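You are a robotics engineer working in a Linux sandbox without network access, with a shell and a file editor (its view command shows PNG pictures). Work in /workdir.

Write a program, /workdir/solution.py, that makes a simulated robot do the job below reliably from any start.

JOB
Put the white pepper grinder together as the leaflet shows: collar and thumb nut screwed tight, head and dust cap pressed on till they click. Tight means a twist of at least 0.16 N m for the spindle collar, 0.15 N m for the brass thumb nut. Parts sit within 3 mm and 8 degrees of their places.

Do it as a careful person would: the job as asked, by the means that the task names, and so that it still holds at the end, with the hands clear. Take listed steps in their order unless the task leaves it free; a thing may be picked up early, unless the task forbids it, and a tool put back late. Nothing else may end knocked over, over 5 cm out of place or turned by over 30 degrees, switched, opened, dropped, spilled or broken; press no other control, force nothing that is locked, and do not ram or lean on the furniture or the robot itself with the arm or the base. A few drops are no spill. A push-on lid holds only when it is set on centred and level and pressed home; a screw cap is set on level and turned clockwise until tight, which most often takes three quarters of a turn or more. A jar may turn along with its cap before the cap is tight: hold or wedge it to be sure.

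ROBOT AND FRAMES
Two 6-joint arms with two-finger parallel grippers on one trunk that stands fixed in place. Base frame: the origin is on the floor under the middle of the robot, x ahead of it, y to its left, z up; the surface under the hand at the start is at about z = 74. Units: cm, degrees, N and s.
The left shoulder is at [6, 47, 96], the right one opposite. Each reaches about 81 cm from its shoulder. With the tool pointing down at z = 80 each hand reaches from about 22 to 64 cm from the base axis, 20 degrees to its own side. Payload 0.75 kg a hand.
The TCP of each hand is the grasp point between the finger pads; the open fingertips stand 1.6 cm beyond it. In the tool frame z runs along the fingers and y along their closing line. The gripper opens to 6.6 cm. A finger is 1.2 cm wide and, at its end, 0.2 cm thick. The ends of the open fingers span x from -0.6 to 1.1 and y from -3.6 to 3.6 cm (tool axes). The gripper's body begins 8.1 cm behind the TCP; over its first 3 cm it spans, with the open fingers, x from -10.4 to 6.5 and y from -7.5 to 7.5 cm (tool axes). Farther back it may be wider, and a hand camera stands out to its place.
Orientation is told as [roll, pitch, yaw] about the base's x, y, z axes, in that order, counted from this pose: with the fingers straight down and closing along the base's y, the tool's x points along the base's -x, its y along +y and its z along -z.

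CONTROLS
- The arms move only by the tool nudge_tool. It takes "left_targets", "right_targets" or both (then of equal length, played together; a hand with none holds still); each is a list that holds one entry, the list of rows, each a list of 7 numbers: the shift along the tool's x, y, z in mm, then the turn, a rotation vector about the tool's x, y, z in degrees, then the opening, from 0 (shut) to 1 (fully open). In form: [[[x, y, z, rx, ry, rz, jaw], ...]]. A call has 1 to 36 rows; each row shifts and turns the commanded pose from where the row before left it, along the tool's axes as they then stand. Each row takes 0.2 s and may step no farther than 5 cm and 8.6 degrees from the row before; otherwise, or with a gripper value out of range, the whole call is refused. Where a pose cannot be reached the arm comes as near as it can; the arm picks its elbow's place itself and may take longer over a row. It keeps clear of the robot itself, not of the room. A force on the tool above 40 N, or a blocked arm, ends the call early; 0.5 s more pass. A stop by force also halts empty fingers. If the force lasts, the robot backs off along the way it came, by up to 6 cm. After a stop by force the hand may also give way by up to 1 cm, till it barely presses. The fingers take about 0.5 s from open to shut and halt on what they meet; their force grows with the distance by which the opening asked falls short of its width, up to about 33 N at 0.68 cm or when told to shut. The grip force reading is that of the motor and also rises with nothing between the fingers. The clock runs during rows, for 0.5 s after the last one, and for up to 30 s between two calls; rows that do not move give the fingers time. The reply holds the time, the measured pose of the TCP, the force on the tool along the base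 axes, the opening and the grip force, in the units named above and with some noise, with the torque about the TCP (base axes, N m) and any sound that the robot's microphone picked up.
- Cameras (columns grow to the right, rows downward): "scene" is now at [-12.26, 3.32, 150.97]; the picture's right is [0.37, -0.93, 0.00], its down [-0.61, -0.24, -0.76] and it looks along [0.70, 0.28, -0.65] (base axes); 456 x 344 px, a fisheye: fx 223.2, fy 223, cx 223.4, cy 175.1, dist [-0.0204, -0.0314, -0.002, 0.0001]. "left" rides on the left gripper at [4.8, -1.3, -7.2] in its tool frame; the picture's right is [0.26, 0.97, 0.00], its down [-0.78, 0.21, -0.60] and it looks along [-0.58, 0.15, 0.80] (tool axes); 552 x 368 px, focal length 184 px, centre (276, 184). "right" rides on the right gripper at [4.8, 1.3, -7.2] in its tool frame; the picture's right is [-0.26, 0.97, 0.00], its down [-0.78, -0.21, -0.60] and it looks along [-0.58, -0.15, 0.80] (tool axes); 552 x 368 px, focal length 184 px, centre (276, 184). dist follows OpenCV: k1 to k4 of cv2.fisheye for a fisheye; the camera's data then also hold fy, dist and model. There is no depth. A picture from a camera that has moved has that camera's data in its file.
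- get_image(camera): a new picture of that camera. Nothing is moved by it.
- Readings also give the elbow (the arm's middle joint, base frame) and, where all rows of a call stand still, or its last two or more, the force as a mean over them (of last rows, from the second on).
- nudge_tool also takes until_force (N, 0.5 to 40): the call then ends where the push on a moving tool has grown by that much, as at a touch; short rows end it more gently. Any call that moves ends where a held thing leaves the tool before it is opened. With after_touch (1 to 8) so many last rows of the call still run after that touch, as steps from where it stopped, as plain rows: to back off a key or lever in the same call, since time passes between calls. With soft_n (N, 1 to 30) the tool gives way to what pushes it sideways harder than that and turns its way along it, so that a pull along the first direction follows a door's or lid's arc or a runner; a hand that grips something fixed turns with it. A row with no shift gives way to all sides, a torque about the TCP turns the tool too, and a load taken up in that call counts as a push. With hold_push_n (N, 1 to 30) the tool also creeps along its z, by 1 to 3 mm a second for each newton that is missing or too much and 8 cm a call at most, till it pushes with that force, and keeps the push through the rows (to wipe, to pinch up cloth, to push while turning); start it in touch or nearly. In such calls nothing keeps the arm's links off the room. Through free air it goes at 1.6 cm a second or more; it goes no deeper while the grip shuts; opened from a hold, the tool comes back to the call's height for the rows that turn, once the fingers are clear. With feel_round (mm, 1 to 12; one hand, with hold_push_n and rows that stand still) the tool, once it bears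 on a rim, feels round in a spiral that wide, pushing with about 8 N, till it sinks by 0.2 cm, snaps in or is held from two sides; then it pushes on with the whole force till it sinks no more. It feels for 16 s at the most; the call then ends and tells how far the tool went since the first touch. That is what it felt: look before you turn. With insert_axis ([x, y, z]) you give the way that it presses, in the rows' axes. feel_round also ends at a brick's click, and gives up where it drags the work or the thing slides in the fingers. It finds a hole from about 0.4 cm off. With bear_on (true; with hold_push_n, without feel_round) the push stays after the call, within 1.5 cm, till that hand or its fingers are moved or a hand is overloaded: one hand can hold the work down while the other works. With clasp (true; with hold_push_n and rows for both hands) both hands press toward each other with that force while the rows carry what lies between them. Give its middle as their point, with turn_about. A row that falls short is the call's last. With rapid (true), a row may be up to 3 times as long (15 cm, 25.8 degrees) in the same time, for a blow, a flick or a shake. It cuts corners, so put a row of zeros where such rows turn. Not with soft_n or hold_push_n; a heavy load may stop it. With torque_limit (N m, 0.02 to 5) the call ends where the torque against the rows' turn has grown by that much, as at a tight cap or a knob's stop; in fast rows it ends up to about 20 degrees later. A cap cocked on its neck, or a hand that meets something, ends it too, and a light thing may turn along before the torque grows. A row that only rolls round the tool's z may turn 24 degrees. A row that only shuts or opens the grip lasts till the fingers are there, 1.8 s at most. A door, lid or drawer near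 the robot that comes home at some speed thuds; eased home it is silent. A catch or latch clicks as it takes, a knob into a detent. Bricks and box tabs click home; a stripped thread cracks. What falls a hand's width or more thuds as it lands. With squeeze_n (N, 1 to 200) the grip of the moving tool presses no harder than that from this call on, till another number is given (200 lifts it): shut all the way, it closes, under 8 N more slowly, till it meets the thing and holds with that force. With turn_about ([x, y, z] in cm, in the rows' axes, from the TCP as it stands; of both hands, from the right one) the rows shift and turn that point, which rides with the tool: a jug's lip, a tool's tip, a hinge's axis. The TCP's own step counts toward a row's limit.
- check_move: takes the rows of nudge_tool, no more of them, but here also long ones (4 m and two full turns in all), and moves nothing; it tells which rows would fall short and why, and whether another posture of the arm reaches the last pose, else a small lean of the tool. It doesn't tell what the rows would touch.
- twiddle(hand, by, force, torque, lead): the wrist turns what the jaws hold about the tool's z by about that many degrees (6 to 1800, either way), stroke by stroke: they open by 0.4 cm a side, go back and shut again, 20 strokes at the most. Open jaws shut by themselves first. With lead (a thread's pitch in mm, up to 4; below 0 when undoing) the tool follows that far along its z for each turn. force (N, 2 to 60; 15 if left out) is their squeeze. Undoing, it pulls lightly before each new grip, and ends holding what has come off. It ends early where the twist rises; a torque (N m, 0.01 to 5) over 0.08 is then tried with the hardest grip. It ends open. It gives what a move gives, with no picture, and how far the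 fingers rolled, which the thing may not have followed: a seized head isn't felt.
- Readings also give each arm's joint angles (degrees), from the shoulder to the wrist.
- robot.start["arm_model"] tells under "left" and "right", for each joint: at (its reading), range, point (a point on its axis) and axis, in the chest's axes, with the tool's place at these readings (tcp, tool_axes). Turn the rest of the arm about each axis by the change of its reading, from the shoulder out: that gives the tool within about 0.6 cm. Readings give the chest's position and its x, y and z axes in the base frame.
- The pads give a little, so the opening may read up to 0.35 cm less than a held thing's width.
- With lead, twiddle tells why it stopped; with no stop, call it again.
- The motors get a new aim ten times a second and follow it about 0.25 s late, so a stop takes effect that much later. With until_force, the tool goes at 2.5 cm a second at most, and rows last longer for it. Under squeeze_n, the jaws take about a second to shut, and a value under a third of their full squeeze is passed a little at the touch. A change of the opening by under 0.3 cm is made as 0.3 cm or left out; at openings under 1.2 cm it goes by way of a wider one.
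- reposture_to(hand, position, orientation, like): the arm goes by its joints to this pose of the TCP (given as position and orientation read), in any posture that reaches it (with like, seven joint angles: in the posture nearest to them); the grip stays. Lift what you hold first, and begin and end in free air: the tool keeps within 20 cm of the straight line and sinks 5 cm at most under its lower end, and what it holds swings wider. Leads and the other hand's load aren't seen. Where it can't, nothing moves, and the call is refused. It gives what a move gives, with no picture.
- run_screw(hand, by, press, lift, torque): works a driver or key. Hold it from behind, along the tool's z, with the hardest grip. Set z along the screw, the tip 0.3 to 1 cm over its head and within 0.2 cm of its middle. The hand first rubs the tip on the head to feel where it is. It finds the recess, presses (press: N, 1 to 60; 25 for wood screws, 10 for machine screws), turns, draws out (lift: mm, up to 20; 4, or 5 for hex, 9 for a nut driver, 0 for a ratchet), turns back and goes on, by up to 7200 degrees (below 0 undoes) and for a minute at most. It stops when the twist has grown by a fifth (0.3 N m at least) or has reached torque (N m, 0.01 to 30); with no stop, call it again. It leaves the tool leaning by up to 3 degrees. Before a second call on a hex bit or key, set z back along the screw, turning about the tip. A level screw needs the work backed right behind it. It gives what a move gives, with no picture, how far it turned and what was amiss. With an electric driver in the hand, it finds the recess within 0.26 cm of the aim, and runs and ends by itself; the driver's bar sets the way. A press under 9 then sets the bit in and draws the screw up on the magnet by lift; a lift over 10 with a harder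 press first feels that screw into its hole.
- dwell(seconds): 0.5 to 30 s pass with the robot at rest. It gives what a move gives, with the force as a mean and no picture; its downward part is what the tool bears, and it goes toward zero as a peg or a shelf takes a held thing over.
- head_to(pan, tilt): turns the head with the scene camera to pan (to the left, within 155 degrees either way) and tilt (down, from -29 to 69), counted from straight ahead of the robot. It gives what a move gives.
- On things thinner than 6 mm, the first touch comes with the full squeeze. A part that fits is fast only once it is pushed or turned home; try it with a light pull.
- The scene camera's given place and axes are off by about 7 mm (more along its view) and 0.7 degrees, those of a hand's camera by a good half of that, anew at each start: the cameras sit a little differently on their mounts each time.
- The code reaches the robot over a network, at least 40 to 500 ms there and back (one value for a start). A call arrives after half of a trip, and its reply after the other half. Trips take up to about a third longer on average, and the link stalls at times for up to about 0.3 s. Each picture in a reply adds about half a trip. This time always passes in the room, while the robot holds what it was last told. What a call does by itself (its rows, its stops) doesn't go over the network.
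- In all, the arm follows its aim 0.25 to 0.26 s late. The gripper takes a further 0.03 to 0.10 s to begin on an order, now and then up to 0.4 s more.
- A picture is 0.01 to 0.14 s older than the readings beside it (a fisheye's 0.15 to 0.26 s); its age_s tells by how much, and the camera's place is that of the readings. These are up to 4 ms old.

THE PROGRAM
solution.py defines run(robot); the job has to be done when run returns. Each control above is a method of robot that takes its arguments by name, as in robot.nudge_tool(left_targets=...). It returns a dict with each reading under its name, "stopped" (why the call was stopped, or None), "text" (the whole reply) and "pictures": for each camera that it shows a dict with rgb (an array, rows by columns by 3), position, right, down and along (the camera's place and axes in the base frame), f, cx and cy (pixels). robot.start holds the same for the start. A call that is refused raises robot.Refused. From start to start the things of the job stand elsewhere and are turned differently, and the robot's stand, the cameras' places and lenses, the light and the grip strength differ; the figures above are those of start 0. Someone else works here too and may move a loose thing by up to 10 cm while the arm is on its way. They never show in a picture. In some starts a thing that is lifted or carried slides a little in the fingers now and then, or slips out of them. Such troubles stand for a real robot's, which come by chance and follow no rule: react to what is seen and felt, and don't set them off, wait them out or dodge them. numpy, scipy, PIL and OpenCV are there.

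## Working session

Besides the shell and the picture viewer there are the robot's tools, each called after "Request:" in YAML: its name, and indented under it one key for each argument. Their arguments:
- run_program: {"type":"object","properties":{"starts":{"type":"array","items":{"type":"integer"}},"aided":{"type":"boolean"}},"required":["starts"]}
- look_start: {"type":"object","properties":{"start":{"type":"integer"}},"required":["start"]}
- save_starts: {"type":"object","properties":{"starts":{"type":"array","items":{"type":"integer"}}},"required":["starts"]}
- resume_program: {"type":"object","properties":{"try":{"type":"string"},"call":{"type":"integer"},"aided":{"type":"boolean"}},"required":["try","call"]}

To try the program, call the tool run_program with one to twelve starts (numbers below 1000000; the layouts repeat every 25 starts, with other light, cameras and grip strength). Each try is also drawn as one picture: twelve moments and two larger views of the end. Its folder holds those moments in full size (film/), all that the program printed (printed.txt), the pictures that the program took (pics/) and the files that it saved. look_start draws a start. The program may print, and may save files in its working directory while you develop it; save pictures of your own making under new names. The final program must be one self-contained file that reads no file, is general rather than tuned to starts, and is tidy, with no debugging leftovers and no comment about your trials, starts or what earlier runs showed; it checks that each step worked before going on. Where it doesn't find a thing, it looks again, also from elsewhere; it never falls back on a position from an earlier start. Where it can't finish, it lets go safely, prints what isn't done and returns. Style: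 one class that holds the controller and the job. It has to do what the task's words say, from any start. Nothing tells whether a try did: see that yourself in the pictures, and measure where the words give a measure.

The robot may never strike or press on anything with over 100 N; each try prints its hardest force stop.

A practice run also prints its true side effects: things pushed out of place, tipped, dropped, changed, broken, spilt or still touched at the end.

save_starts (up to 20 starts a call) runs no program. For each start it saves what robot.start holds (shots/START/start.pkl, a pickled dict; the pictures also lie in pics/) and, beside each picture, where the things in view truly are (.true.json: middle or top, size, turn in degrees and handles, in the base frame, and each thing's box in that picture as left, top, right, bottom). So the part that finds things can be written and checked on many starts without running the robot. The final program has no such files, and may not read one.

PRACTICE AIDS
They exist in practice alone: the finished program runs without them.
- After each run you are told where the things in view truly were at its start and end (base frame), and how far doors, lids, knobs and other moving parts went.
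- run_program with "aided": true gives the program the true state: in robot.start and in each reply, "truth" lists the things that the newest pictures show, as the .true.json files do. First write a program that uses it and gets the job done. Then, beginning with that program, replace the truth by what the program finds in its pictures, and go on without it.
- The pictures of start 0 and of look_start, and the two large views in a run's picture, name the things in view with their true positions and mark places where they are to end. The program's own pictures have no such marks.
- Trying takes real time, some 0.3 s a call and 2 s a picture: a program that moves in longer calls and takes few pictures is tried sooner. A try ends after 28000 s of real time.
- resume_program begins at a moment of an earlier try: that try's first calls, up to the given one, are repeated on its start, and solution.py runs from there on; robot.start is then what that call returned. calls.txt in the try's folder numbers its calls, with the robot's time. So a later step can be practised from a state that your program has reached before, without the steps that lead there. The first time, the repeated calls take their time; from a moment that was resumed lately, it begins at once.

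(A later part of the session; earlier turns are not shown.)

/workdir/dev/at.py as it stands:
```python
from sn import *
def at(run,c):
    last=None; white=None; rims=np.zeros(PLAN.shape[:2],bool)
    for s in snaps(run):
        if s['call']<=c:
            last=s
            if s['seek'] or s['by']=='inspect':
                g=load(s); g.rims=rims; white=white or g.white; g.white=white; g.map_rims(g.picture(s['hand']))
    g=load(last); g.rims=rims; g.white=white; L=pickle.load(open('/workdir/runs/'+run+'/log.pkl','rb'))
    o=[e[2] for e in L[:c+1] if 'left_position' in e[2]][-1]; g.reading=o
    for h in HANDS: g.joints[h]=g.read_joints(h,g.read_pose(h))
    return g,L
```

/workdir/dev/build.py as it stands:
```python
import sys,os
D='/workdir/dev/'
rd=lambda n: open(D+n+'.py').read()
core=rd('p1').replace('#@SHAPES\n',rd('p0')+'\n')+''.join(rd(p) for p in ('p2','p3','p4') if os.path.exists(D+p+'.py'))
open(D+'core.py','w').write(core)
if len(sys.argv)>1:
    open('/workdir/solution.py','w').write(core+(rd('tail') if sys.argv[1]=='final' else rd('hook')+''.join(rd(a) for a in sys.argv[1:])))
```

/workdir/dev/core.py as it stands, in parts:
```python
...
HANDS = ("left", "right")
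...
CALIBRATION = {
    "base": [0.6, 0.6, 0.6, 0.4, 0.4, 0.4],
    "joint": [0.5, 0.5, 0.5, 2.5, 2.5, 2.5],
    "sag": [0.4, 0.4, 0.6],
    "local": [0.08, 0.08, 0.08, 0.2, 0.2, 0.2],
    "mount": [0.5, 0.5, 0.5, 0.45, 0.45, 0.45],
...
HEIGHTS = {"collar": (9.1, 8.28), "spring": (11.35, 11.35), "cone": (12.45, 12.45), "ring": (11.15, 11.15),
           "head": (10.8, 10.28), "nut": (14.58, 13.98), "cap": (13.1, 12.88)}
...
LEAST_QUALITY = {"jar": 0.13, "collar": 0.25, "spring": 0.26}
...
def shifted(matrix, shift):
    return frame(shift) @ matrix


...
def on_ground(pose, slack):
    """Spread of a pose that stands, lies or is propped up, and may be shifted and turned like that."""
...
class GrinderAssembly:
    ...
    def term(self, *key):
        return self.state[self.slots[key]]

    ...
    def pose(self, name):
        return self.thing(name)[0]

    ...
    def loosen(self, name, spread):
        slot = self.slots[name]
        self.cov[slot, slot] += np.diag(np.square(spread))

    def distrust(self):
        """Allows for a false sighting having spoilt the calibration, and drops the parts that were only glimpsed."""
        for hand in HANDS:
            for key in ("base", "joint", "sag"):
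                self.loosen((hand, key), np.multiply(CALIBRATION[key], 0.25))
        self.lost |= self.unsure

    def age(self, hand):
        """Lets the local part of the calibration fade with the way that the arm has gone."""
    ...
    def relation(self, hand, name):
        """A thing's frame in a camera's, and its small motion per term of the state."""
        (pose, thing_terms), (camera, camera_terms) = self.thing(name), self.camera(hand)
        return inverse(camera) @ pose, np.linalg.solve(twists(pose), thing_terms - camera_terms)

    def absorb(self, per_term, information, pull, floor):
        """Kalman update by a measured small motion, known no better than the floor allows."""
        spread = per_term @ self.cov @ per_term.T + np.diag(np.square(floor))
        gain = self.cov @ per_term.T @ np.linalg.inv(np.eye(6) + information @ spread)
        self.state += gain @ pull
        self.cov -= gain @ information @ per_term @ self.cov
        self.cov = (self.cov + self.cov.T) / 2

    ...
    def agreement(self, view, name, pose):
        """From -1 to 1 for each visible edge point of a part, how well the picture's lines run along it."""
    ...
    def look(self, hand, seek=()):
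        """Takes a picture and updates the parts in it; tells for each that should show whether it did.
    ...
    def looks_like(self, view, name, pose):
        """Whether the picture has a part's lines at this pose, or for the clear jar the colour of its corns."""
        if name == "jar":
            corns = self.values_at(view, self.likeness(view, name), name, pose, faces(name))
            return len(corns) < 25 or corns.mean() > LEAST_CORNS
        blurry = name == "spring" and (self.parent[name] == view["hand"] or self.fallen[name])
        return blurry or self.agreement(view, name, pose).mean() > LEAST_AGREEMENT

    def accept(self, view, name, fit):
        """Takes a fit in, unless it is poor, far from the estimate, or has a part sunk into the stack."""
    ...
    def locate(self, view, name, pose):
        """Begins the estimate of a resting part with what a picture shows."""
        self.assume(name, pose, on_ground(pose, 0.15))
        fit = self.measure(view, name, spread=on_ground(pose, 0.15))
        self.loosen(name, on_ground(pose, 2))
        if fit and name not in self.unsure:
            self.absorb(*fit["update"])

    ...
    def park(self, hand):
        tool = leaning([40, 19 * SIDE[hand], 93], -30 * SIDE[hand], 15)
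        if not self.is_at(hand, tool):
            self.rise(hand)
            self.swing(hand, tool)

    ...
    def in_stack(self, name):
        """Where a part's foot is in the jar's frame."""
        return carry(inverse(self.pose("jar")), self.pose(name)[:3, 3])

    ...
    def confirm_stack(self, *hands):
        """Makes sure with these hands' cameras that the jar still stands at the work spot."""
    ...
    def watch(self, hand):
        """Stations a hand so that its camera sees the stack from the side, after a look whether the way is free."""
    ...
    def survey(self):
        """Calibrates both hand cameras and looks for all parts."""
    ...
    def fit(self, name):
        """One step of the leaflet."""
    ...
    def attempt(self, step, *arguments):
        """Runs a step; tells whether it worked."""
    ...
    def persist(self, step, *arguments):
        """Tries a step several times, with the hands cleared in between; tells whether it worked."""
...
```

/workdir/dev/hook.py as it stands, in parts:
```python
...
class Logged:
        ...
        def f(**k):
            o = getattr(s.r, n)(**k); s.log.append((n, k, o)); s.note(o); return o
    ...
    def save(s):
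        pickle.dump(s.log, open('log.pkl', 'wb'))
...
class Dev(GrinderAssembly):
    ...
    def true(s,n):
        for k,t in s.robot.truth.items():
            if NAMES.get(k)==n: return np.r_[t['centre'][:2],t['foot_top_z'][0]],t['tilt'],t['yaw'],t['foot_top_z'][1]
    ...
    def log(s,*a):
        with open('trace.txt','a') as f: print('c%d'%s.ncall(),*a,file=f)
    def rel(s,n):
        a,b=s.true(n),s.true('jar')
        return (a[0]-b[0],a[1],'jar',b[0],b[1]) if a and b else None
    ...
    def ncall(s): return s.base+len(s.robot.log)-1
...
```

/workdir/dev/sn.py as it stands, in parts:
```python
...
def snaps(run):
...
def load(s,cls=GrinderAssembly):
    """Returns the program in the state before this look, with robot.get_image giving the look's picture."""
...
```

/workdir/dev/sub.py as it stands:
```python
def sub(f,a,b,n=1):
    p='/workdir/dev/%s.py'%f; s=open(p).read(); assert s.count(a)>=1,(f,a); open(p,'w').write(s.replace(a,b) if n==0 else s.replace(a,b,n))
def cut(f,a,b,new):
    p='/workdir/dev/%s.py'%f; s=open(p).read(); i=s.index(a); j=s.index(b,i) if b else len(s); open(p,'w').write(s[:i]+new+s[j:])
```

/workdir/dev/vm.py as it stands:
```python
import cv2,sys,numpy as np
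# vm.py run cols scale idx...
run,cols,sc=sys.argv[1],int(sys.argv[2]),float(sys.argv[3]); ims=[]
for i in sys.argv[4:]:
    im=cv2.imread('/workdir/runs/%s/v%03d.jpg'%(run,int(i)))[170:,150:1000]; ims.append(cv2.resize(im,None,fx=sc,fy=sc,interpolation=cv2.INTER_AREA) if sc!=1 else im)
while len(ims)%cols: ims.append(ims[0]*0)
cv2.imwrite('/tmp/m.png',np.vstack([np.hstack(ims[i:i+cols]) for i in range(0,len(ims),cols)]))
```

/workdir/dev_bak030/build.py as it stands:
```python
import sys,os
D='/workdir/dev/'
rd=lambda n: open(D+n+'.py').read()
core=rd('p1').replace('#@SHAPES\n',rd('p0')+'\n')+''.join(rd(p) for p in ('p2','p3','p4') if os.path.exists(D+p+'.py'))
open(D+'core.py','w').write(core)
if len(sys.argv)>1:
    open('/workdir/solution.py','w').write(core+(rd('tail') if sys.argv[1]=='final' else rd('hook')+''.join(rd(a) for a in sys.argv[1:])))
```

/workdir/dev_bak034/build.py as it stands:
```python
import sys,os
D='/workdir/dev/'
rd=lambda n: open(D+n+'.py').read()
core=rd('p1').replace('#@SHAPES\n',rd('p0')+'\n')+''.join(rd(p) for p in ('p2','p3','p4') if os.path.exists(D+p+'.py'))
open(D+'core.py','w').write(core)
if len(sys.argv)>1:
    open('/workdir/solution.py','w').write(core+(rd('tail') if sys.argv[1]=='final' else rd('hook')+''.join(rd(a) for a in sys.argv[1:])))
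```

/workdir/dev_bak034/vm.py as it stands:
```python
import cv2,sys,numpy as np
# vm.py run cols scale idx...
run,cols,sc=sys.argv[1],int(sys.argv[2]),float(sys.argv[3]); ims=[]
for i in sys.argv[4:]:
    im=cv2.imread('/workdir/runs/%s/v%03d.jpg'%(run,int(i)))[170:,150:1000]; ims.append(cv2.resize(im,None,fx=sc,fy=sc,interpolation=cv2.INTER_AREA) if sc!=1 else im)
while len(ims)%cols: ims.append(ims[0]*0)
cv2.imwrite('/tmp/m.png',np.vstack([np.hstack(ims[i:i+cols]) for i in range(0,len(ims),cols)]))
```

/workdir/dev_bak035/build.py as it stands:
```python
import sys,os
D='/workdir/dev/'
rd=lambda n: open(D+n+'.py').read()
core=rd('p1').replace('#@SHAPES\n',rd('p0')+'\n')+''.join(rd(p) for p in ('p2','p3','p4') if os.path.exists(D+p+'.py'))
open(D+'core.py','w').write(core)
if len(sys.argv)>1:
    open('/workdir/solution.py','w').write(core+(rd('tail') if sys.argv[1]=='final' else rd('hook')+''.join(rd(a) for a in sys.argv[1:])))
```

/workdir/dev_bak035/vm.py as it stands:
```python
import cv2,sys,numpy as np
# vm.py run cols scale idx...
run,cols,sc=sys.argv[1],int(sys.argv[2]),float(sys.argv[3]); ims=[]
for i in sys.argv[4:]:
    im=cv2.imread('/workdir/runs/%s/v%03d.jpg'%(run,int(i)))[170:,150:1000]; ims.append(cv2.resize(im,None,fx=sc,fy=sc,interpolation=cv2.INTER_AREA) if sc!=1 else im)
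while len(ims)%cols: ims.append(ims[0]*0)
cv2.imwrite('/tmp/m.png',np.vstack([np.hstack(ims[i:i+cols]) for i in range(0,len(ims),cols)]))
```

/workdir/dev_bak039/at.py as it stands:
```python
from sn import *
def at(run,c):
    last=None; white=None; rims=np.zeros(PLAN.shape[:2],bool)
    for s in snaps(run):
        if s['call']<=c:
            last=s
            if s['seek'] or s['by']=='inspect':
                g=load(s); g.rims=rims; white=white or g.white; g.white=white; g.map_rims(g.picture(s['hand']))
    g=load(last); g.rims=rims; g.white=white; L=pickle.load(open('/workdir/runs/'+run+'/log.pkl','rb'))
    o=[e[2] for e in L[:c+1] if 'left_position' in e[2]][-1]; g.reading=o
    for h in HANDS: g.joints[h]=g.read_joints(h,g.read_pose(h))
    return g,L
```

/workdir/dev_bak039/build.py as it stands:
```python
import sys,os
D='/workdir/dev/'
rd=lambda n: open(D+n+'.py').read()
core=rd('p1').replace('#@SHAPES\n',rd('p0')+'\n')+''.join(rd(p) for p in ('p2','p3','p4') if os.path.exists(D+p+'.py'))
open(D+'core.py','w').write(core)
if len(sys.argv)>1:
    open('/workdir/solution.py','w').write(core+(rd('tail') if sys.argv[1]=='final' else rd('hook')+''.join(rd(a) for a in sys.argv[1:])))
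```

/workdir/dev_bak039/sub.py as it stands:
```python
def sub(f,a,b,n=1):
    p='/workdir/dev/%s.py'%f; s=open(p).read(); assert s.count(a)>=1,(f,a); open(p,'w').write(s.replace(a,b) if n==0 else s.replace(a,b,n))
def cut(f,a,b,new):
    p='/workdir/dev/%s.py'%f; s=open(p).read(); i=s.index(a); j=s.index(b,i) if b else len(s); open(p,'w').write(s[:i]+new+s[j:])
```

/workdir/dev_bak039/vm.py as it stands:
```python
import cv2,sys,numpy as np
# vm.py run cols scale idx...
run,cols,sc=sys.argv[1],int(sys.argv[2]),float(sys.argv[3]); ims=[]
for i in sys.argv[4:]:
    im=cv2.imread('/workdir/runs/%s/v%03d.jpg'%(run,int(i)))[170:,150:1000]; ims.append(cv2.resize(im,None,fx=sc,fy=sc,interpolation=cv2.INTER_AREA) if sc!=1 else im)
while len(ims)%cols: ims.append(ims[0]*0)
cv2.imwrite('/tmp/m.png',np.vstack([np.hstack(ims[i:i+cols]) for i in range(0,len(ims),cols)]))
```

```bash
cd /workdir; awk -F'[c ]' '{n=$2+0} n<=18' runs/044_start308/trace.txt | cut -c1-200; cat > /tmp/t2.py <<'E'
from at import *
import sys
for s in snaps('044_start308'):
    if s['v']>26: break
    g=load(s); t=true(s,'jar')
    print(s['v'],s['call'],s['hand'],'jar' in g.parent and g.pose('jar')[:3,3],t and t['centre'],'R',g.term('right','base'),g.term('right','joint'),'sd jar', 'jar' in g.parent and np.sqrt(np.diag((lambda p:p@g.cov@p.T)(g.relation(s['hand'],'jar')[1])))[:3])
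E
PYTHONPATH=$PYTHONPATH:/workdir/dev python /tmp/t2.py | cut -c1-220;  python dev/vm.py 044_start308 2 0.8 1 2 3 4
```

```text
c9 spot head 0.00 False (array([ 50.6, -17. ,  74.4]), 0)
c9 spot nut 0.00 False (array([ 55. , -25.2,  74.4]), 0)
c9 spot collar 0.41 [50.25 27.24 74.4 ] (array([50.7, 27.1, 74.4]), 0)
c9 spot jar 0.00 [72.76 18.76 74.  ] (array([57.3, -2.9, 74. ]), 0)
c9 spot ring 0.48 [58.42 25.76 74.4 ] (array([58.5, 25.1, 74.4]), 0)
c9 spot cone 0.62 [60.07 34.02 74.4 ] (array([60.5, 33.4, 74.4]), 0)
c9 spot cap 0.02 [69.24  7.67 74.  ] (array([ 59.1, -16.5,  74.4]), 0)
c9 spot spring 0.35 [52.36 35.41 74.4 ] (array([52.7, 35.3, 74.4]), 0)
c9 look left v0 collar 0.51/1/0.00 ring 0.65/0/0.00 cone 0.74/0/0.00 spring 0.42/0/0.00
c12 spot head 0.60 [ 50.04 -17.42  74.4 ] (array([ 50.6, -17. ,  74.4]), 0)
c12 spot nut 0.45 [ 54.4  -25.19  74.4 ] (array([ 55. , -25.2,  74.4]), 0)
c12 spot jar 0.05 [ 76.22 -17.3   74.  ] (array([57.3, -2.9, 74. ]), 0)
c12 spot cap 0.53 [ 58.4  -16.44  74.4 ] (array([ 59.1, -16.5,  74.4]), 0)
c12 look right v1 head 0.63/1/0.00 nut 0.71/0/0.00 cap 0.81/0/0.00
c15 spot jar 0.32 [57.63 -2.74 74.  ] (array([57.3, -2.9, 74. ]), 0)
c15 look left v2 ring 0.81/3/0.82 jar 0.46/0/0.00
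c15 === FIT jar
c15 grip ('right', 'jar') [40.48 45.    6.6 ]
c16 grip ('right', 'jar') [40.48 45.    6.6 ]
c18 look right v3 cap 0.90/2/0.93 jar 0.37/23/0.00
c18 grip ('right', 'jar') [39.16 45.    6.6 ]
0 9 left False [57.3, -2.9, 78.8] R [0. 0. 0. 0. 0. 0.] [0. 0. 0. 0. 0. 0.] sd jar False
1 12 right False [57.3, -2.9, 78.8] R [0. 0. 0. 0. 0. 0.] [0. 0. 0. 0. 0. 0.] sd jar False
2 15 left False [57.3, -2.9, 78.8] R [-0.04 -0.06 -0.04  0.03  0.01 -0.01] [-0.02 -0.01  0.01  0.94 -0.32  0.26] sd jar False
3 18 right [57.7  -2.86 74.  ] [61.8, -5.3, 78.8] R [-0.04 -0.06 -0.04  0.03  0.01 -0.01] [-0.02 -0.01  0.01  0.94 -0.32  0.26] sd jar [0.99 1.01 0.29]
4 20 right [59.27 -3.61 74.  ] [61.8, -5.3, 78.8] R [-1.    0.61 -0.01  0.2   0.12  0.65] [ 1.01 -0.07 -0.   -0.27 -0.1   1.95] sd jar [0.1  0.11 0.09]
5 22 right [59.32 -3.58 74.  ] [61.8, -5.3, 78.8] R [-1.04  0.61  0.04  0.23  0.17  0.66] [ 0.97 -0.05 -0.02 -0.36 -0.18  1.94] sd jar [0.07 0.07 0.08]
6 24 right [59.35 -3.58 74.  ] [61.8, -5.3, 78.8] R [-1.07  0.61  0.09  0.25  0.21  0.65] [ 0.96 -0.01 -0.03 -0.39 -0.27  1.85] sd jar [0.06 0.07 0.07]
7 26 right [59.34 -3.58 74.01] [61.8, -5.3, 78.8] R [-1.06  0.62  0.09  0.23  0.19  0.65] [ 0.97 -0.01 -0.04 -0.43 -0.28  1.76] sd jar [0.05 0.06 0.06]
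8 32 right [33.16  0.24 76.24] [35.1, -0.6, 81.0] R [-0.93  1.03  0.14  0.24  0.17  0.51] [ 0.73 -0.06 -0.06 -0.28 -0.06  1.89] sd jar [0.22 0.06 0.21]
9 42 right [33.29  0.45 74.  ] [35.3, -0.2, 78.8] R [-0.93  1.03  0.15  0.24  0.17  0.51] [ 0.73 -0.06 -0.06 -0.28 -0.05  1.89] sd jar [0.52 0.54 0.21]
10 44 right [33.27  0.45 74.  ] [35.3, -0.2, 78.8] R [-0.95  0.99 -0.16  0.08 -0.07  0.54] [ 0.75 -0.08 -0.19 -0.09  0.4   1.92] sd jar [0.09 0.1  0.1 ]
11 49 right [33.31  0.55 74.  ] [35.3, -0.2, 78.8] R [-1.05  0.91 -0.28  0.24  0.06  0.48] [ 0.69 -0.12 -0.44 -0.53  0.54  1.93] sd jar [0.22 0.18 0.16]
12 52 right [33.31  0.58 74.  ] [35.3, -0.2, 78.8] R [-1.08  0.83 -0.33  0.27  0.2   0.48] [ 0.68 -0.16 -0.65 -0.41  0.88  1.71] sd jar [0.29 0.14 0.15]
13 54 left [33.32  0.55 74.  ] [35.3, -0.2, 78.8] R [-1.08  0.91 -0.17  0.22  0.16  0.47] [ 0.69 -0.06 -0.33 -0.5   0.39  1.77] sd jar [0.31 0.32 0.4 ]
14 56 left [33.32  0.55 74.  ] [35.3, -0.2, 78.8] R [-1.12  0.93 -0.17  0.22  0.16  0.46] [ 0.65 -0.06 -0.33 -0.49  0.39  1.78] sd jar [0.22 0.28 0.19]
15 58 left [33.34  0.56 74.  ] [35.3, -0.2, 78.8] R [-1.18  0.98 -0.16  0.22  0.16  0.42] [ 0.59 -0.06 -0.32 -0.49  0.4   1.79] sd jar [0.21 0.26 0.17]
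16 60 left [33.34  0.56 74.  ] [35.3, -0.2, 78.8] R [-1.21  1.   -0.16  0.22  0.16  0.41] [ 0.57 -0.06 -0.32 -0.48  0.4   1.8 ] sd jar [0.21 0.26 0.16]
17 62 left [33.35  0.56 74.  ] [35.3, -0.2, 78.8] R [-1.23  1.02 -0.16  0.22  0.16  0.4 ] [ 0.55 -0.06 -0.32 -0.48  0.4   1.8 ] sd jar [0.2  0.26 0.14]
18 66 right [33.36  0.56 74.  ] [35.3, -0.2, 78.8] R [-1.24  1.03 -0.16  0.22  0.16  0.39] [ 0.53 -0.06 -0.32 -0.48  0.4   1.81] sd jar [0.08 0.09 0.07]
19 68 left [33.35  0.51 74.  ] [35.3, -0.2, 78.8] R [-1.17  0.97 -0.14  0.23  0.15  0.42] [ 0.59 -0.04 -0.32 -0.47  0.45  1.84] sd jar [0.16 0.22 0.14]
20 69 right [33.37  0.49 74.  ] [35.3, -0.2, 78.8] R [-1.2   0.99 -0.13  0.24  0.14  0.4 ] [ 0.56 -0.02 -0.32 -0.45  0.46  1.86] sd jar [0.06 0.08 0.05]
21 70 left [33.37  0.48 74.  ] [35.3, -0.2, 78.8] R [-1.19  0.99 -0.12  0.24  0.13  0.4 ] [ 0.56 -0.02 -0.31 -0.46  0.45  1.86] sd jar [0.49 0.5  0.14]
22 71 right [33.37  0.48 74.  ] [35.3, -0.2, 78.8] R [-1.2   1.   -0.13  0.24  0.13  0.4 ] [ 0.55 -0.02 -0.31 -0.45  0.45  1.86] sd jar [0.47 0.47 0.05]
23 72 left [33.39  0.44 74.  ] [35.3, -0.2, 78.8] R [-1.21  1.01 -0.13  0.24  0.13  0.4 ] [ 0.55 -0.02 -0.32 -0.45  0.44  1.85] sd jar [1.03 1.04 0.14]
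24 73 right [36.68 -1.11 74.  ] [35.3, -0.2, 78.8] R [-1.31  1.05 -0.14  0.24  0.12  0.42] [ 0.58 -0.03 -0.32 -0.46  0.45  1.86] sd jar [0.17 0.23 0.05]
25 83 right [36.68 -1.11 74.  ] [35.3, -0.2, 78.8] R [-1.31  1.05 -0.14  0.24  0.12  0.42] [ 0.58 -0.03 -0.32 -0.46  0.45  1.86] sd jar [1.11 1.12 0.31]
26 86 right [33.25  1.09 74.  ] [35.3, -0.2, 78.8] R [-1.34  1.07 -0.05  0.26  0.14  0.43] [ 0.6  -0.05 -0.35 -0.14  0.41  1.86] sd jar [0.15 0.16 0.16]
```

View /tmp/m.png

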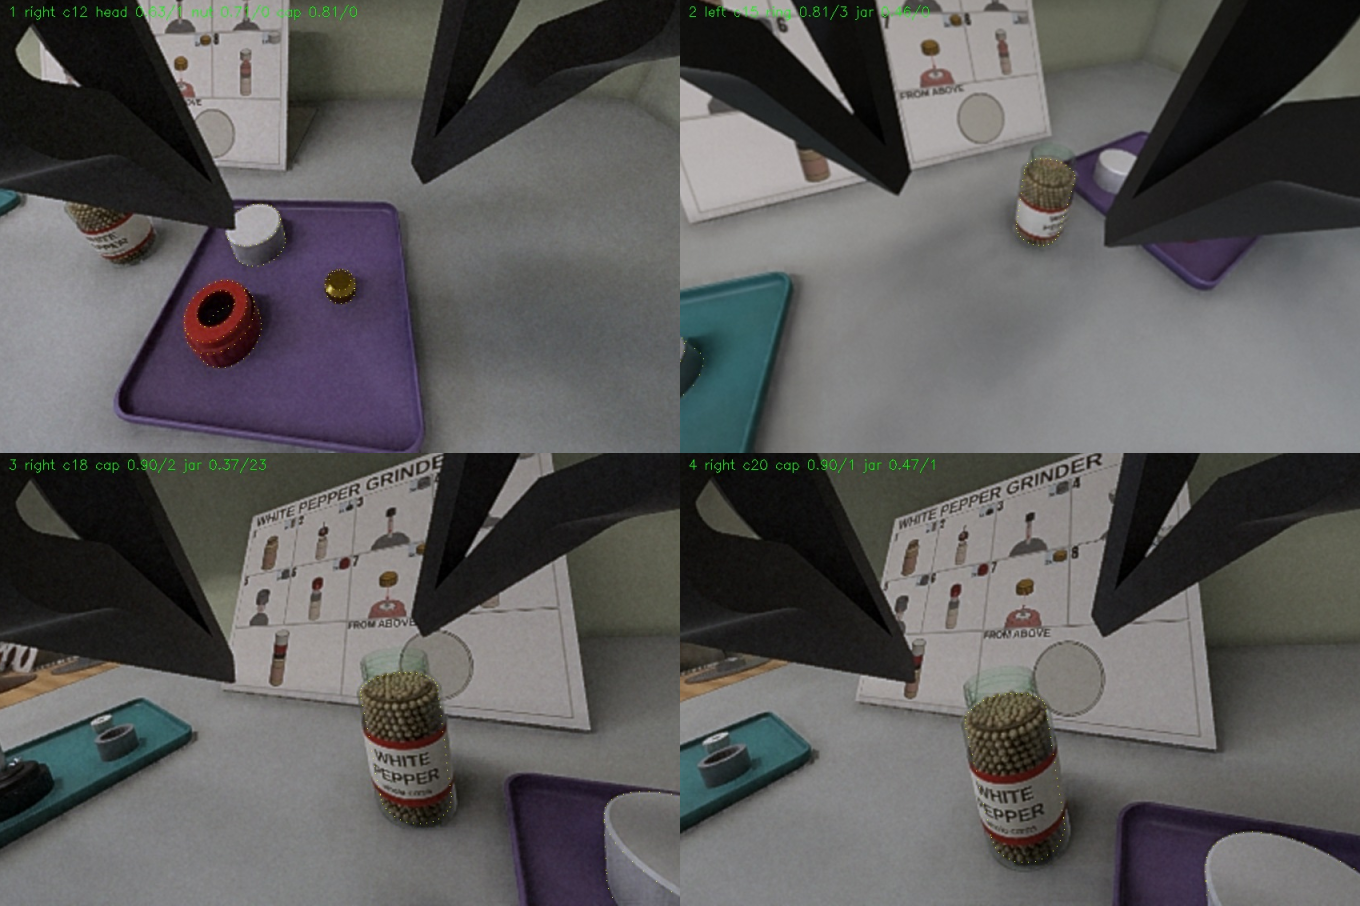

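```bash
cd /workdir; cat > /tmp/t3.py <<'E'
import pickle,glob,numpy as np
out=[]
for r in sorted(glob.glob('/workdir/runs/0[34]*_start*')):
    if r.split('/')[-1][:3] not in ('030','031','032','033','034','039','042','044'): continue
    try: L=pickle.load(open(r+'/log.pkl','rb'))
    except Exception: continue
    last={}
    for i,(n,k,o) in enumerate(L):
        if 'left_position' in o: R=o
        for t in o.get('truth') or []:
            p=np.array(t['centre']); nm=t['name']; foot=t['foot_top_z'][0]
            held=min(np.linalg.norm(p-R[h+'_position']) for h in('left','right'))
            if nm in last:
                q,f0,h0,i0=last[nm]; d=np.linalg.norm((p-q)[:2])
                if d>0.8 and foot<74.6 and f0<74.6 and held>6 and h0>6: out.append((r.split('/')[-1],nm,i0,i,round(d,1),round(h0),round(held)))
            last[nm]=p,foot,held,i
for o in out: print(*o)
E
python /tmp/t3.py | head -60
```

```text
030_start128 ring burr 266 267 5.4 7 7
033_start157 dust cap 697 698 1.2 8 10
033_start157 grinder head 698 699 3.1 9 12
033_start161 cone burr 45 46 8.4 11 11
034_start178 spindle collar 49 50 5.6 23 10
034_start179 coil spring 171 172 5.4 12 10
034_start179 coil spring 172 173 1.0 10 10
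034_start180 spindle collar 56 57 2.9 9 6
034_start184 grinder head 281 282 3.0 10 7
034_start185 spindle collar 50 51 6.9 21 11
039_start258 white pepper jar 308 309 3.2 19 9
039_start261 white pepper jar 120 121 8.3 7 16
042_start300 cone burr 216 217 5.9 11 8
042_start303 dust cap 512 513 6.5 12 10
044_start305 white pepper jar 28 29 6.1 23 13
044_start305 white pepper jar 29 30 2.4 13 14
044_start308 white pepper jar 16 17 5.1 28 13
```

```bash
cd /workdir; cat > /tmp/e.py <<'E'
from sub import sub,cut
cut('p3','    def accept(self, view, name, fit):','    def locate(','''    def accept(self, view, name, fit):
        """Takes a fit in, unless it is poor, far from the estimate, or has a part sunk into the stack.

        A part that shows elsewhere after the arms were under way may have been moved,
        so its shift must not go into the calibration.
        """
        if fit["quality"] - 0.008 * fit["surprise"] < LEAST_QUALITY.get(name, 0.33) or fit["surprise"] > 25:
            return False
        if not self.looks_like(view, name, fit["pose"]):
            return False
        before, root = (self.state.copy(), self.cov.copy()), self.root(name)
        shift = np.linalg.norm((fit["pose"] - self.pose(name))[:2, 3])
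        if shift > 1 and not self.parent[root] and self.sighted.get(root) != self.reading["time"]:
            self.loosen(root, on_ground(self.pose(root), 3))
        self.absorb(*fit["update"])
        if self.parent[name] == "jar" and self.in_stack(name)[2] < HEIGHTS[name][1] - 0.45:
            self.state, self.cov = before
            return False
        self.sighted[root] = self.reading["time"]
        return True

''')
sub('p1','self.parent, self.anchor, self.fallen = {}, {}, {}','self.parent, self.anchor, self.fallen, self.sighted = {}, {}, {}, {}')
cut('p2','    def distrust(self):','    def age(','''    def distrust(self, failures):
        """Allows for a false sighting having spoilt the calibration, and drops the parts that were only glimpsed."""
        for hand in HANDS:
            for key, share in (("base", 0.5 * failures), ("joint", 0.25), ("sag", 0.25)):
                self.loosen((hand, key), np.multiply(CALIBRATION[key], share))
        self.lost |= self.unsure

''')
sub('p4','''        for _ in range(5):
            if self.attempt(step, *arguments):''','''        for failures in range(1, 7):
            if self.attempt(step, *arguments):''')
sub('p4','self.distrust()','self.distrust(failures)')
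sub('hook',"g.lens=g.__dict__.pop('mount',None) or g.lens;","g.__dict__.setdefault('sighted',{});")
sub('hook',"f['agree']=s.agreement(v,n,f['pose']).mean() if n!='jar' else 0; return super().accept(v,n,f)",
"""f['agree']=s.agreement(v,n,f['pose']).mean() if n!='jar' else 0; d=np.linalg.norm((f['pose']-s.pose(n))[:2,3]); o=super().accept(v,n,f)
        if o and d>1: s.log('SHIFT',v['hand'],n,'%.1f'%d,'%.0f'%f['surprise'])
        return o""")
E
PYTHONPATH=$PYTHONPATH:/workdir/dev python /tmp/e.py; python dev/build.py full; cat > /tmp/t4.py <<'E'
from at import *
for s in snaps('044_start308'):
    if s['v']==3:
        g=load(s); g.sighted={}; print(g.look('right'),g.pose('jar')[:3,3],g.term('right','base'),g.term('left','base'),true(s,'jar')['centre'])
E
PYTHONPATH=$PYTHONPATH:/workdir/dev python /tmp/t4.py
```

```text
{'cap': True, 'jar': True} [61.29 -5.42 74.  ] [-0.18  0.09 -0.06  0.15  0.07  0.1 ] [-0.01  0.03 -0.09 -0.16  0.06  0.04] [61.8, -5.3, 78.8]
```

```bash
cd /workdir; cat > dev/x41.py <<'E'
import zlib
def run(robot):
    r = Logged(robot); g = Dev(r)
    rng=np.random.default_rng(zlib.crc32(np.asarray(r.start['pictures']['left']['rgb']).tobytes()))
    try:
        g.survey(); g.persist(g.fit,'jar'); g.done.append('jar')
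        g.watch('left'); g.watch('right'); g.confirm_stack('left','right'); g.park('left'); g.park('right')
        a=rng.uniform(0,6.283); d=rng.choice([1,2,3.5])*np.array([np.cos(a),np.sin(a),0])
        g.term('right','base')[:3]+=d
        for n in ('jar','head','nut','cap'): g.anchor[n]=shifted(g.anchor[n],d)
        print('corrupt',d)
        for n in ('collar','spring'):
            c0=g.ncall(); ok=g.persist(g.fit,n); print(n,ok,c0,g.ncall()-c0,g.rel(n))
            if not ok: break
            g.done.append(n)
    finally:
        r.log=[(n,k,{a:b for a,b in o.items() if a!='pictures'} if i>40 else o) for i,(n,k,o) in enumerate(r.log)]; r.save()
        print(*getattr(g,'notes',[]))
E
python dev/build.py x41
```

```text
(no output)
```

Request:
run_program:
  starts: [308,311,312,325,326,327,328,329]
  aided: true

```text
start 308: the program ran to its end; ended at 827 s after 403 calls; force stops 0; side effects: none; picture: runs/045_start308/film.png
truly, at the start (base frame, cm): white pepper jar middle [57.3, -2.9, 78.8], turned -79.0 degrees; coil spring middle [52.7, 35.3, 74.9], turned 76.0 degrees; cone burr middle [60.5, 33.4, 75.2], turned 76.0 degrees; ring burr middle [58.5, 25.1, 75.5], turned 76.0 degrees; spindle collar middle [50.7, 27.1, 77.7], turned 76.0 degrees; grinder head middle [50.6, -17.0, 76.2], turned 93.0 degrees; brass thumb nut middle [55.0, -25.2, 75.1], turned 93.0 degrees; dust cap middle [59.1, -16.5, 75.9], turned 93.0 degrees; purple tray middle [54.8, -20.7, 74.7], turned -87.0 degrees
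truly, at the end (base frame, cm): white pepper jar middle [33.9, 0.1, 78.8], turned -55.0 degrees; coil spring middle [33.9, 0.0, 85.9], turned 33.0 degrees; cone burr middle [60.5, 33.4, 75.2], turned 76.0 degrees; ring burr middle [58.5, 25.1, 75.5], turned 76.0 degrees; spindle collar middle [33.9, 0.1, 85.7], turned 55.0 degrees; grinder head middle [50.6, -17.0, 76.2], turned 93.0 degrees; brass thumb nut middle [55.0, -25.2, 75.1], turned 93.0 degrees; dust cap middle [59.1, -16.5, 75.9], turned 93.0 degrees; teal tray middle [55.5, 30.0, 74.7], turned -104.0 degrees; purple tray middle [54.8, -20.7, 74.7], turned -87.0 degrees
corrupt [0.53 3.46 0.  ]
the jar is not where it was
  at c104
the jar is not where it was
  at c165
the jar is not where it was
  at c206
collar True 64 297 (array([0. , 0. , 8.3]), 0, 'jar', array([33.9,  0.1, 74. ]), 0)
spring True 361 42 (array([ 0. , -0.1, 11.4]), 0, 'jar', array([33.9,  0.1, 74. ]), 0)
collar:0.32

start 311: the program ran to its end; ended at 470 s after 231 calls; force stops 0; side effects: none; picture: runs/045_start311/film.png
truly, at the start (base frame, cm): white pepper jar middle [58.5, 12.7, 78.8], turned 124.0 degrees; coil spring middle [55.0, 38.8, 74.9], turned 68.0 degrees; cone burr middle [62.4, 35.8, 75.2], turned 68.0 degrees; ring burr middle [59.3, 27.9, 75.5], turned 68.0 degrees; spindle collar middle [51.8, 30.9, 77.7], turned 68.0 degrees; grinder head middle [52.0, -13.4, 76.2], turned 96.0 degrees; brass thumb nut middle [56.9, -21.5, 75.1], turned 96.0 degrees; dust cap middle [60.5, -12.6, 75.9], turned 96.0 degrees; teal tray middle [57.0, 33.1, 74.7], turned -112.0 degrees; purple tray middle [56.4, -17.0, 74.7], turned -84.0 degrees
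truly, at the end (base frame, cm): white pepper jar middle [33.8, -0.9, 78.8], turned 96.0 degrees; coil spring middle [33.8, -0.9, 85.9], turned 14.0 degrees; ring burr middle [59.3, 27.9, 75.5], turned 68.0 degrees; spindle collar middle [33.8, -0.9, 85.7], turned 24.0 degrees; grinder head middle [52.0, -13.4, 76.2], turned 96.0 degrees; brass thumb nut middle [56.9, -21.5, 75.1], turned 96.0 degrees; dust cap middle [60.5, -12.6, 75.9], turned 96.0 degrees; purple tray middle [56.4, -17.0, 74.7], turned -84.0 degrees; teal tray middle [57.0, 33.1, 74.7], turned -112.0 degrees; leaflet middle [82.3, 9.7, 87.3], turned -90.0 degrees
corrupt [0.44 0.9  0.  ]
collar True 65 121 (array([0. , 0. , 8.3]), 0, 'jar', array([33.7, -0.9, 74. ]), 0)
spring True 186 45 (array([ 0. ,  0. , 11.4]), 0, 'jar', array([33.8, -0.9, 74. ]), 0)
collar:0.28

start 312: the program ran to its end; ended at 548 s after 283 calls; force stops 0; side effects: none; picture: runs/045_start312/film.png
truly, at the start (base frame, cm): white pepper jar middle [62.0, 6.7, 78.8], turned 139.0 degrees; coil spring middle [51.8, 28.9, 74.9], turned 88.0 degrees; cone burr middle [59.8, 28.7, 75.2], turned 88.0 degrees; ring burr middle [59.5, 20.2, 75.5], turned 88.0 degrees; spindle collar middle [51.5, 20.4, 77.7], turned 88.0 degrees; grinder head middle [51.6, -23.2, 76.2], turned 91.0 degrees; brass thumb nut middle [55.8, -31.6, 75.1], turned 91.0 degrees; dust cap middle [60.1, -23.0, 75.9], turned 91.0 degrees; teal tray middle [55.7, 24.3, 74.7], turned -92.0 degrees; purple tray middle [55.7, -27.1, 74.7], turned -89.0 degrees
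truly, at the end (base frame, cm): white pepper jar middle [33.2, 2.2, 78.8], turned 113.0 degrees; coil spring middle [33.2, 2.1, 86.0], turned 52.0 degrees; cone burr middle [59.8, 28.7, 75.2], turned 88.0 degrees; ring burr middle [59.5, 20.2, 75.5], turned 88.0 degrees; spindle collar middle [33.2, 2.2, 85.7], turned 67.0 degrees; grinder head middle [51.6, -23.2, 76.2], turned 91.0 degrees; brass thumb nut middle [55.8, -31.6, 75.1], turned 91.0 degrees; dust cap middle [60.1, -23.0, 75.9], turned 91.0 degrees; teal tray middle [55.7, 24.3, 74.7], turned -92.0 degrees; purple tray middle [55.7, -27.1, 74.7], turned -89.0 degrees
corrupt [-0.3  -1.98  0.  ]
collar True 59 145 (array([0. , 0. , 8.4]), 0, 'jar', array([33.2,  2.2, 74. ]), 0)
the jar is not where it was
  at c243
spring True 204 79 (array([ 0. , -0.1, 11.5]), 0, 'jar', array([33.2,  2.2, 74. ]), 0)
collar:0.29

start 325: the program ran to its end; ended at 554 s after 278 calls; force stops 0; side effects: none; picture: runs/045_start325/film.png
truly, at the start (base frame, cm): white pepper jar middle [47.6, -5.7, 78.8], turned 24.0 degrees; coil spring middle [54.1, 26.9, 74.9], turned 74.0 degrees; cone burr middle [61.8, 24.7, 75.2], turned 74.0 degrees; ring burr middle [59.4, 16.5, 75.5], turned 74.0 degrees; spindle collar middle [51.8, 18.7, 77.7], turned 74.0 degrees; grinder head middle [54.3, -23.6, 76.2], turned 105.0 degrees; brass thumb nut middle [60.3, -30.8, 75.1], turned 105.0 degrees; dust cap middle [62.5, -21.4, 75.9], turned 105.0 degrees; teal tray middle [56.7, 21.4, 74.7], turned -106.0 degrees; purple tray middle [59.2, -26.4, 74.7], turned -75.0 degrees
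truly, at the end (base frame, cm): white pepper jar middle [31.6, 1.5, 78.8], turned 43.0 degrees; coil spring middle [31.6, 1.4, 86.0], turned 37.0 degrees; cone burr middle [61.8, 24.7, 75.2], turned 74.0 degrees; ring burr middle [59.4, 16.5, 75.5], turned 74.0 degrees; spindle collar middle [31.6, 1.5, 85.7], turned 33.0 degrees; grinder head middle [54.3, -23.6, 76.2], turned 105.0 degrees; brass thumb nut middle [60.3, -30.8, 75.1], turned 105.0 degrees; dust cap middle [62.5, -21.4, 75.9], turned 105.0 degrees; teal tray middle [56.7, 21.4, 74.7], turned -106.0 degrees; purple tray middle [59.2, -26.4, 74.7], turned -75.0 degrees
corrupt [ 1.82 -0.83  0.  ]
the jar is not where it was
  at c87
collar True 59 179 (array([0. , 0. , 8.4]), 0, 'jar', array([31.6,  1.5, 74. ]), 0)
spring True 238 40 (array([ 0. , -0.1, 11.5]), 0, 'jar', array([31.6,  1.5, 74. ]), 0)
collar:0.27

start 326: the program ran to its end; ended at 2074 s after 764 calls; force stops 0; side effects: none; picture: runs/045_start326/film.png
truly, at the start (base frame, cm): white pepper jar middle [52.8, 5.3, 78.8], turned -92.0 degrees; coil spring middle [52.2, 25.5, 74.9], turned 89.0 degrees; cone burr middle [60.2, 25.3, 75.2], turned 89.0 degrees; ring burr middle [60.0, 16.8, 75.5], turned 89.0 degrees; spindle collar middle [52.0, 17.0, 77.7], turned 89.0 degrees; grinder head middle [51.5, -21.2, 76.2], turned 89.0 degrees; brass thumb nut middle [55.4, -29.8, 75.1], turned 89.0 degrees; dust cap middle [60.0, -21.4, 75.9], turned 89.0 degrees; teal tray middle [56.1, 20.9, 74.7], turned -91.0 degrees
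truly, at the end (base frame, cm): white pepper jar middle [33.3, -0.6, 78.8], turned -110.0 degrees; cone burr middle [60.2, 25.3, 75.2], turned 89.0 degrees; spindle collar middle [35.7, 7.5, 75.7], turned -147.0 degrees; grinder head middle [51.5, -21.2, 76.2], turned 89.0 degrees; brass thumb nut middle [55.4, -29.8, 75.1], turned 89.0 degrees; dust cap middle [60.0, -21.4, 75.9], turned 89.0 degrees; teal tray middle [56.1, 20.9, 74.7], turned -91.0 degrees; purple tray middle [55.5, -25.3, 74.7], turned -91.0 degrees
corrupt [0.51 1.93 0.  ]
the jar is not where it was
  at c135
the jar is nowhere to be seen
  at c263
the jar is nowhere to be seen
  at c387
the jar is nowhere to be seen
  at c511
the jar is nowhere to be seen
  at c635
the jar is nowhere to be seen
  at c759
collar False 60 704 (array([ 2.4,  8.1, -2.9]), 116, 'jar', array([33.3, -0.6, 74. ]), 0)

start 327: the program ran to its end; ended at 604 s after 295 calls; force stops 0; side effects: none; picture: runs/045_start327/film.png
truly, at the start (base frame, cm): white pepper jar middle [53.7, 13.4, 78.8], turned 86.0 degrees; cone burr middle [63.2, 36.8, 75.2], turned 62.0 degrees; ring burr middle [59.2, 29.2, 75.5], turned 62.0 degrees; spindle collar middle [52.2, 33.0, 77.7], turned 62.0 degrees; grinder head middle [51.8, -10.0, 76.2], turned 81.0 degrees; brass thumb nut middle [54.4, -19.0, 75.1], turned 81.0 degrees; dust cap middle [60.2, -11.4, 75.9], turned 81.0 degrees; purple tray middle [55.1, -14.6, 74.7], turned -99.0 degrees; teal tray middle [57.6, 34.6, 74.7], turned -118.0 degrees
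truly, at the end (base frame, cm): white pepper jar middle [33.0, 2.5, 78.8], turned 62.0 degrees; coil spring middle [33.1, 2.5, 85.9], turned 10.0 degrees; ring burr middle [59.2, 29.2, 75.5], turned 62.0 degrees; spindle collar middle [33.0, 2.5, 85.7], turned 46.0 degrees; grinder head middle [51.8, -10.0, 76.2], turned 81.0 degrees; brass thumb nut middle [54.4, -19.0, 75.1], turned 81.0 degrees; dust cap middle [60.2, -11.4, 75.9], turned 81.0 degrees; purple tray middle [55.1, -14.6, 74.7], turned -99.0 degrees; teal tray middle [57.6, 34.6, 74.7], turned -118.0 degrees
corrupt [ 1.06 -1.7   0.  ]
the jar is not where it was
  at c123
collar True 63 183 (array([0. , 0. , 8.3]), 0, 'jar', array([33. ,  2.5, 74. ]), 0)
spring True 246 49 (array([ 0.1,  0. , 11.4]), 0, 'jar', array([33. ,  2.5, 74. ]), 0)
collar:0.45

start 328: the program ran to its end; ended at 540 s after 272 calls; force stops 0; side effects: none; picture: runs/045_start328/film.png
truly, at the start (base frame, cm): white pepper jar middle [50.1, 9.2, 78.8], turned 85.0 degrees; cone burr middle [61.9, 36.1, 75.2], turned 72.0 degrees; ring burr middle [59.3, 28.0, 75.5], turned 72.0 degrees; spindle collar middle [51.7, 30.4, 77.7], turned 72.0 degrees; grinder head middle [50.5, -12.4, 76.2], turned 88.0 degrees; brass thumb nut middle [54.1, -21.0, 75.1], turned 88.0 degrees; dust cap middle [59.0, -12.7, 75.9], turned 88.0 degrees; purple tray middle [54.3, -16.5, 74.7], turned -92.0 degrees; teal tray middle [56.7, 33.0, 74.7], turned -108.0 degrees
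truly, at the end (base frame, cm): white pepper jar middle [33.8, 2.2, 78.8], turned 71.0 degrees; coil spring middle [33.8, 2.2, 86.0], turned 22.0 degrees; cone burr middle [61.9, 36.1, 75.2], turned 72.0 degrees; ring burr middle [59.3, 28.0, 75.5], turned 72.0 degrees; spindle collar middle [33.8, 2.2, 85.7], turned 65.0 degrees; grinder head middle [50.5, -12.4, 76.2], turned 88.0 degrees; brass thumb nut middle [54.1, -21.0, 75.1], turned 88.0 degrees; dust cap middle [59.0, -12.7, 75.9], turned 88.0 degrees; purple tray middle [54.3, -16.5, 74.7], turned -92.0 degrees; teal tray middle [56.7, 33.0, 74.7], turned -108.0 degrees; leaflet middle [81.0, 8.8, 87.3], turned -90.0 degrees
corrupt [-0.42 -1.96  0.  ]
collar True 65 161 (array([0. , 0. , 8.4]), 0, 'jar', array([33.8,  2.2, 74. ]), 0)
spring True 226 46 (array([ 0. ,  0. , 11.5]), 0, 'jar', array([33.8,  2.2, 74. ]), 0)
collar:0.31

start 329: the program ran to its end; ended at 584 s after 300 calls; force stops 0; side effects: none; picture: runs/045_start329/film.png
truly, at the start (base frame, cm): white pepper jar middle [54.6, -4.7, 78.8], turned 180.0 degrees; coil spring middle [51.2, 23.7, 74.9], turned 92.0 degrees; cone burr middle [59.2, 23.9, 75.2], turned 92.0 degrees; ring burr middle [59.5, 15.4, 75.5], turned 92.0 degrees; spindle collar middle [51.5, 15.2, 77.7], turned 92.0 degrees; grinder head middle [50.0, -25.4, 76.2], turned 101.0 degrees; brass thumb nut middle [55.5, -33.0, 75.1], turned 101.0 degrees; dust cap middle [58.4, -23.8, 75.9], turned 101.0 degrees; purple tray middle [54.7, -28.6, 74.7], turned -79.0 degrees; teal tray middle [55.4, 19.3, 74.7], turned -88.0 degrees
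truly, at the end (base frame, cm): white pepper jar middle [35.9, 1.2, 78.8], turned -163.0 degrees; coil spring middle [35.9, 1.3, 85.9], turned 50.0 degrees; cone burr middle [59.2, 23.9, 75.2], turned 92.0 degrees; ring burr middle [59.5, 15.4, 75.5], turned 92.0 degrees; spindle collar middle [35.9, 1.2, 85.7], turned 51.0 degrees; grinder head middle [50.0, -25.4, 76.2], turned 101.0 degrees; brass thumb nut middle [55.5, -33.0, 75.1], turned 101.0 degrees; dust cap middle [58.4, -23.8, 75.9], turned 101.0 degrees; teal tray middle [55.4, 19.3, 74.7], turned -88.0 degrees; purple tray middle [54.7, -28.6, 74.7], turned -79.0 degrees
corrupt [-1.94 -0.47  0.  ]
the left hand does not get to [31. -0. 85.]
  at c122
collar True 62 196 (array([0. , 0. , 8.3]), 0, 'jar', array([35.9,  1.2, 74. ]), 0)
spring True 258 42 (array([ 0. ,  0.1, 11.4]), 0, 'jar', array([35.9,  1.2, 74. ]), 0)
collar:0.28
```

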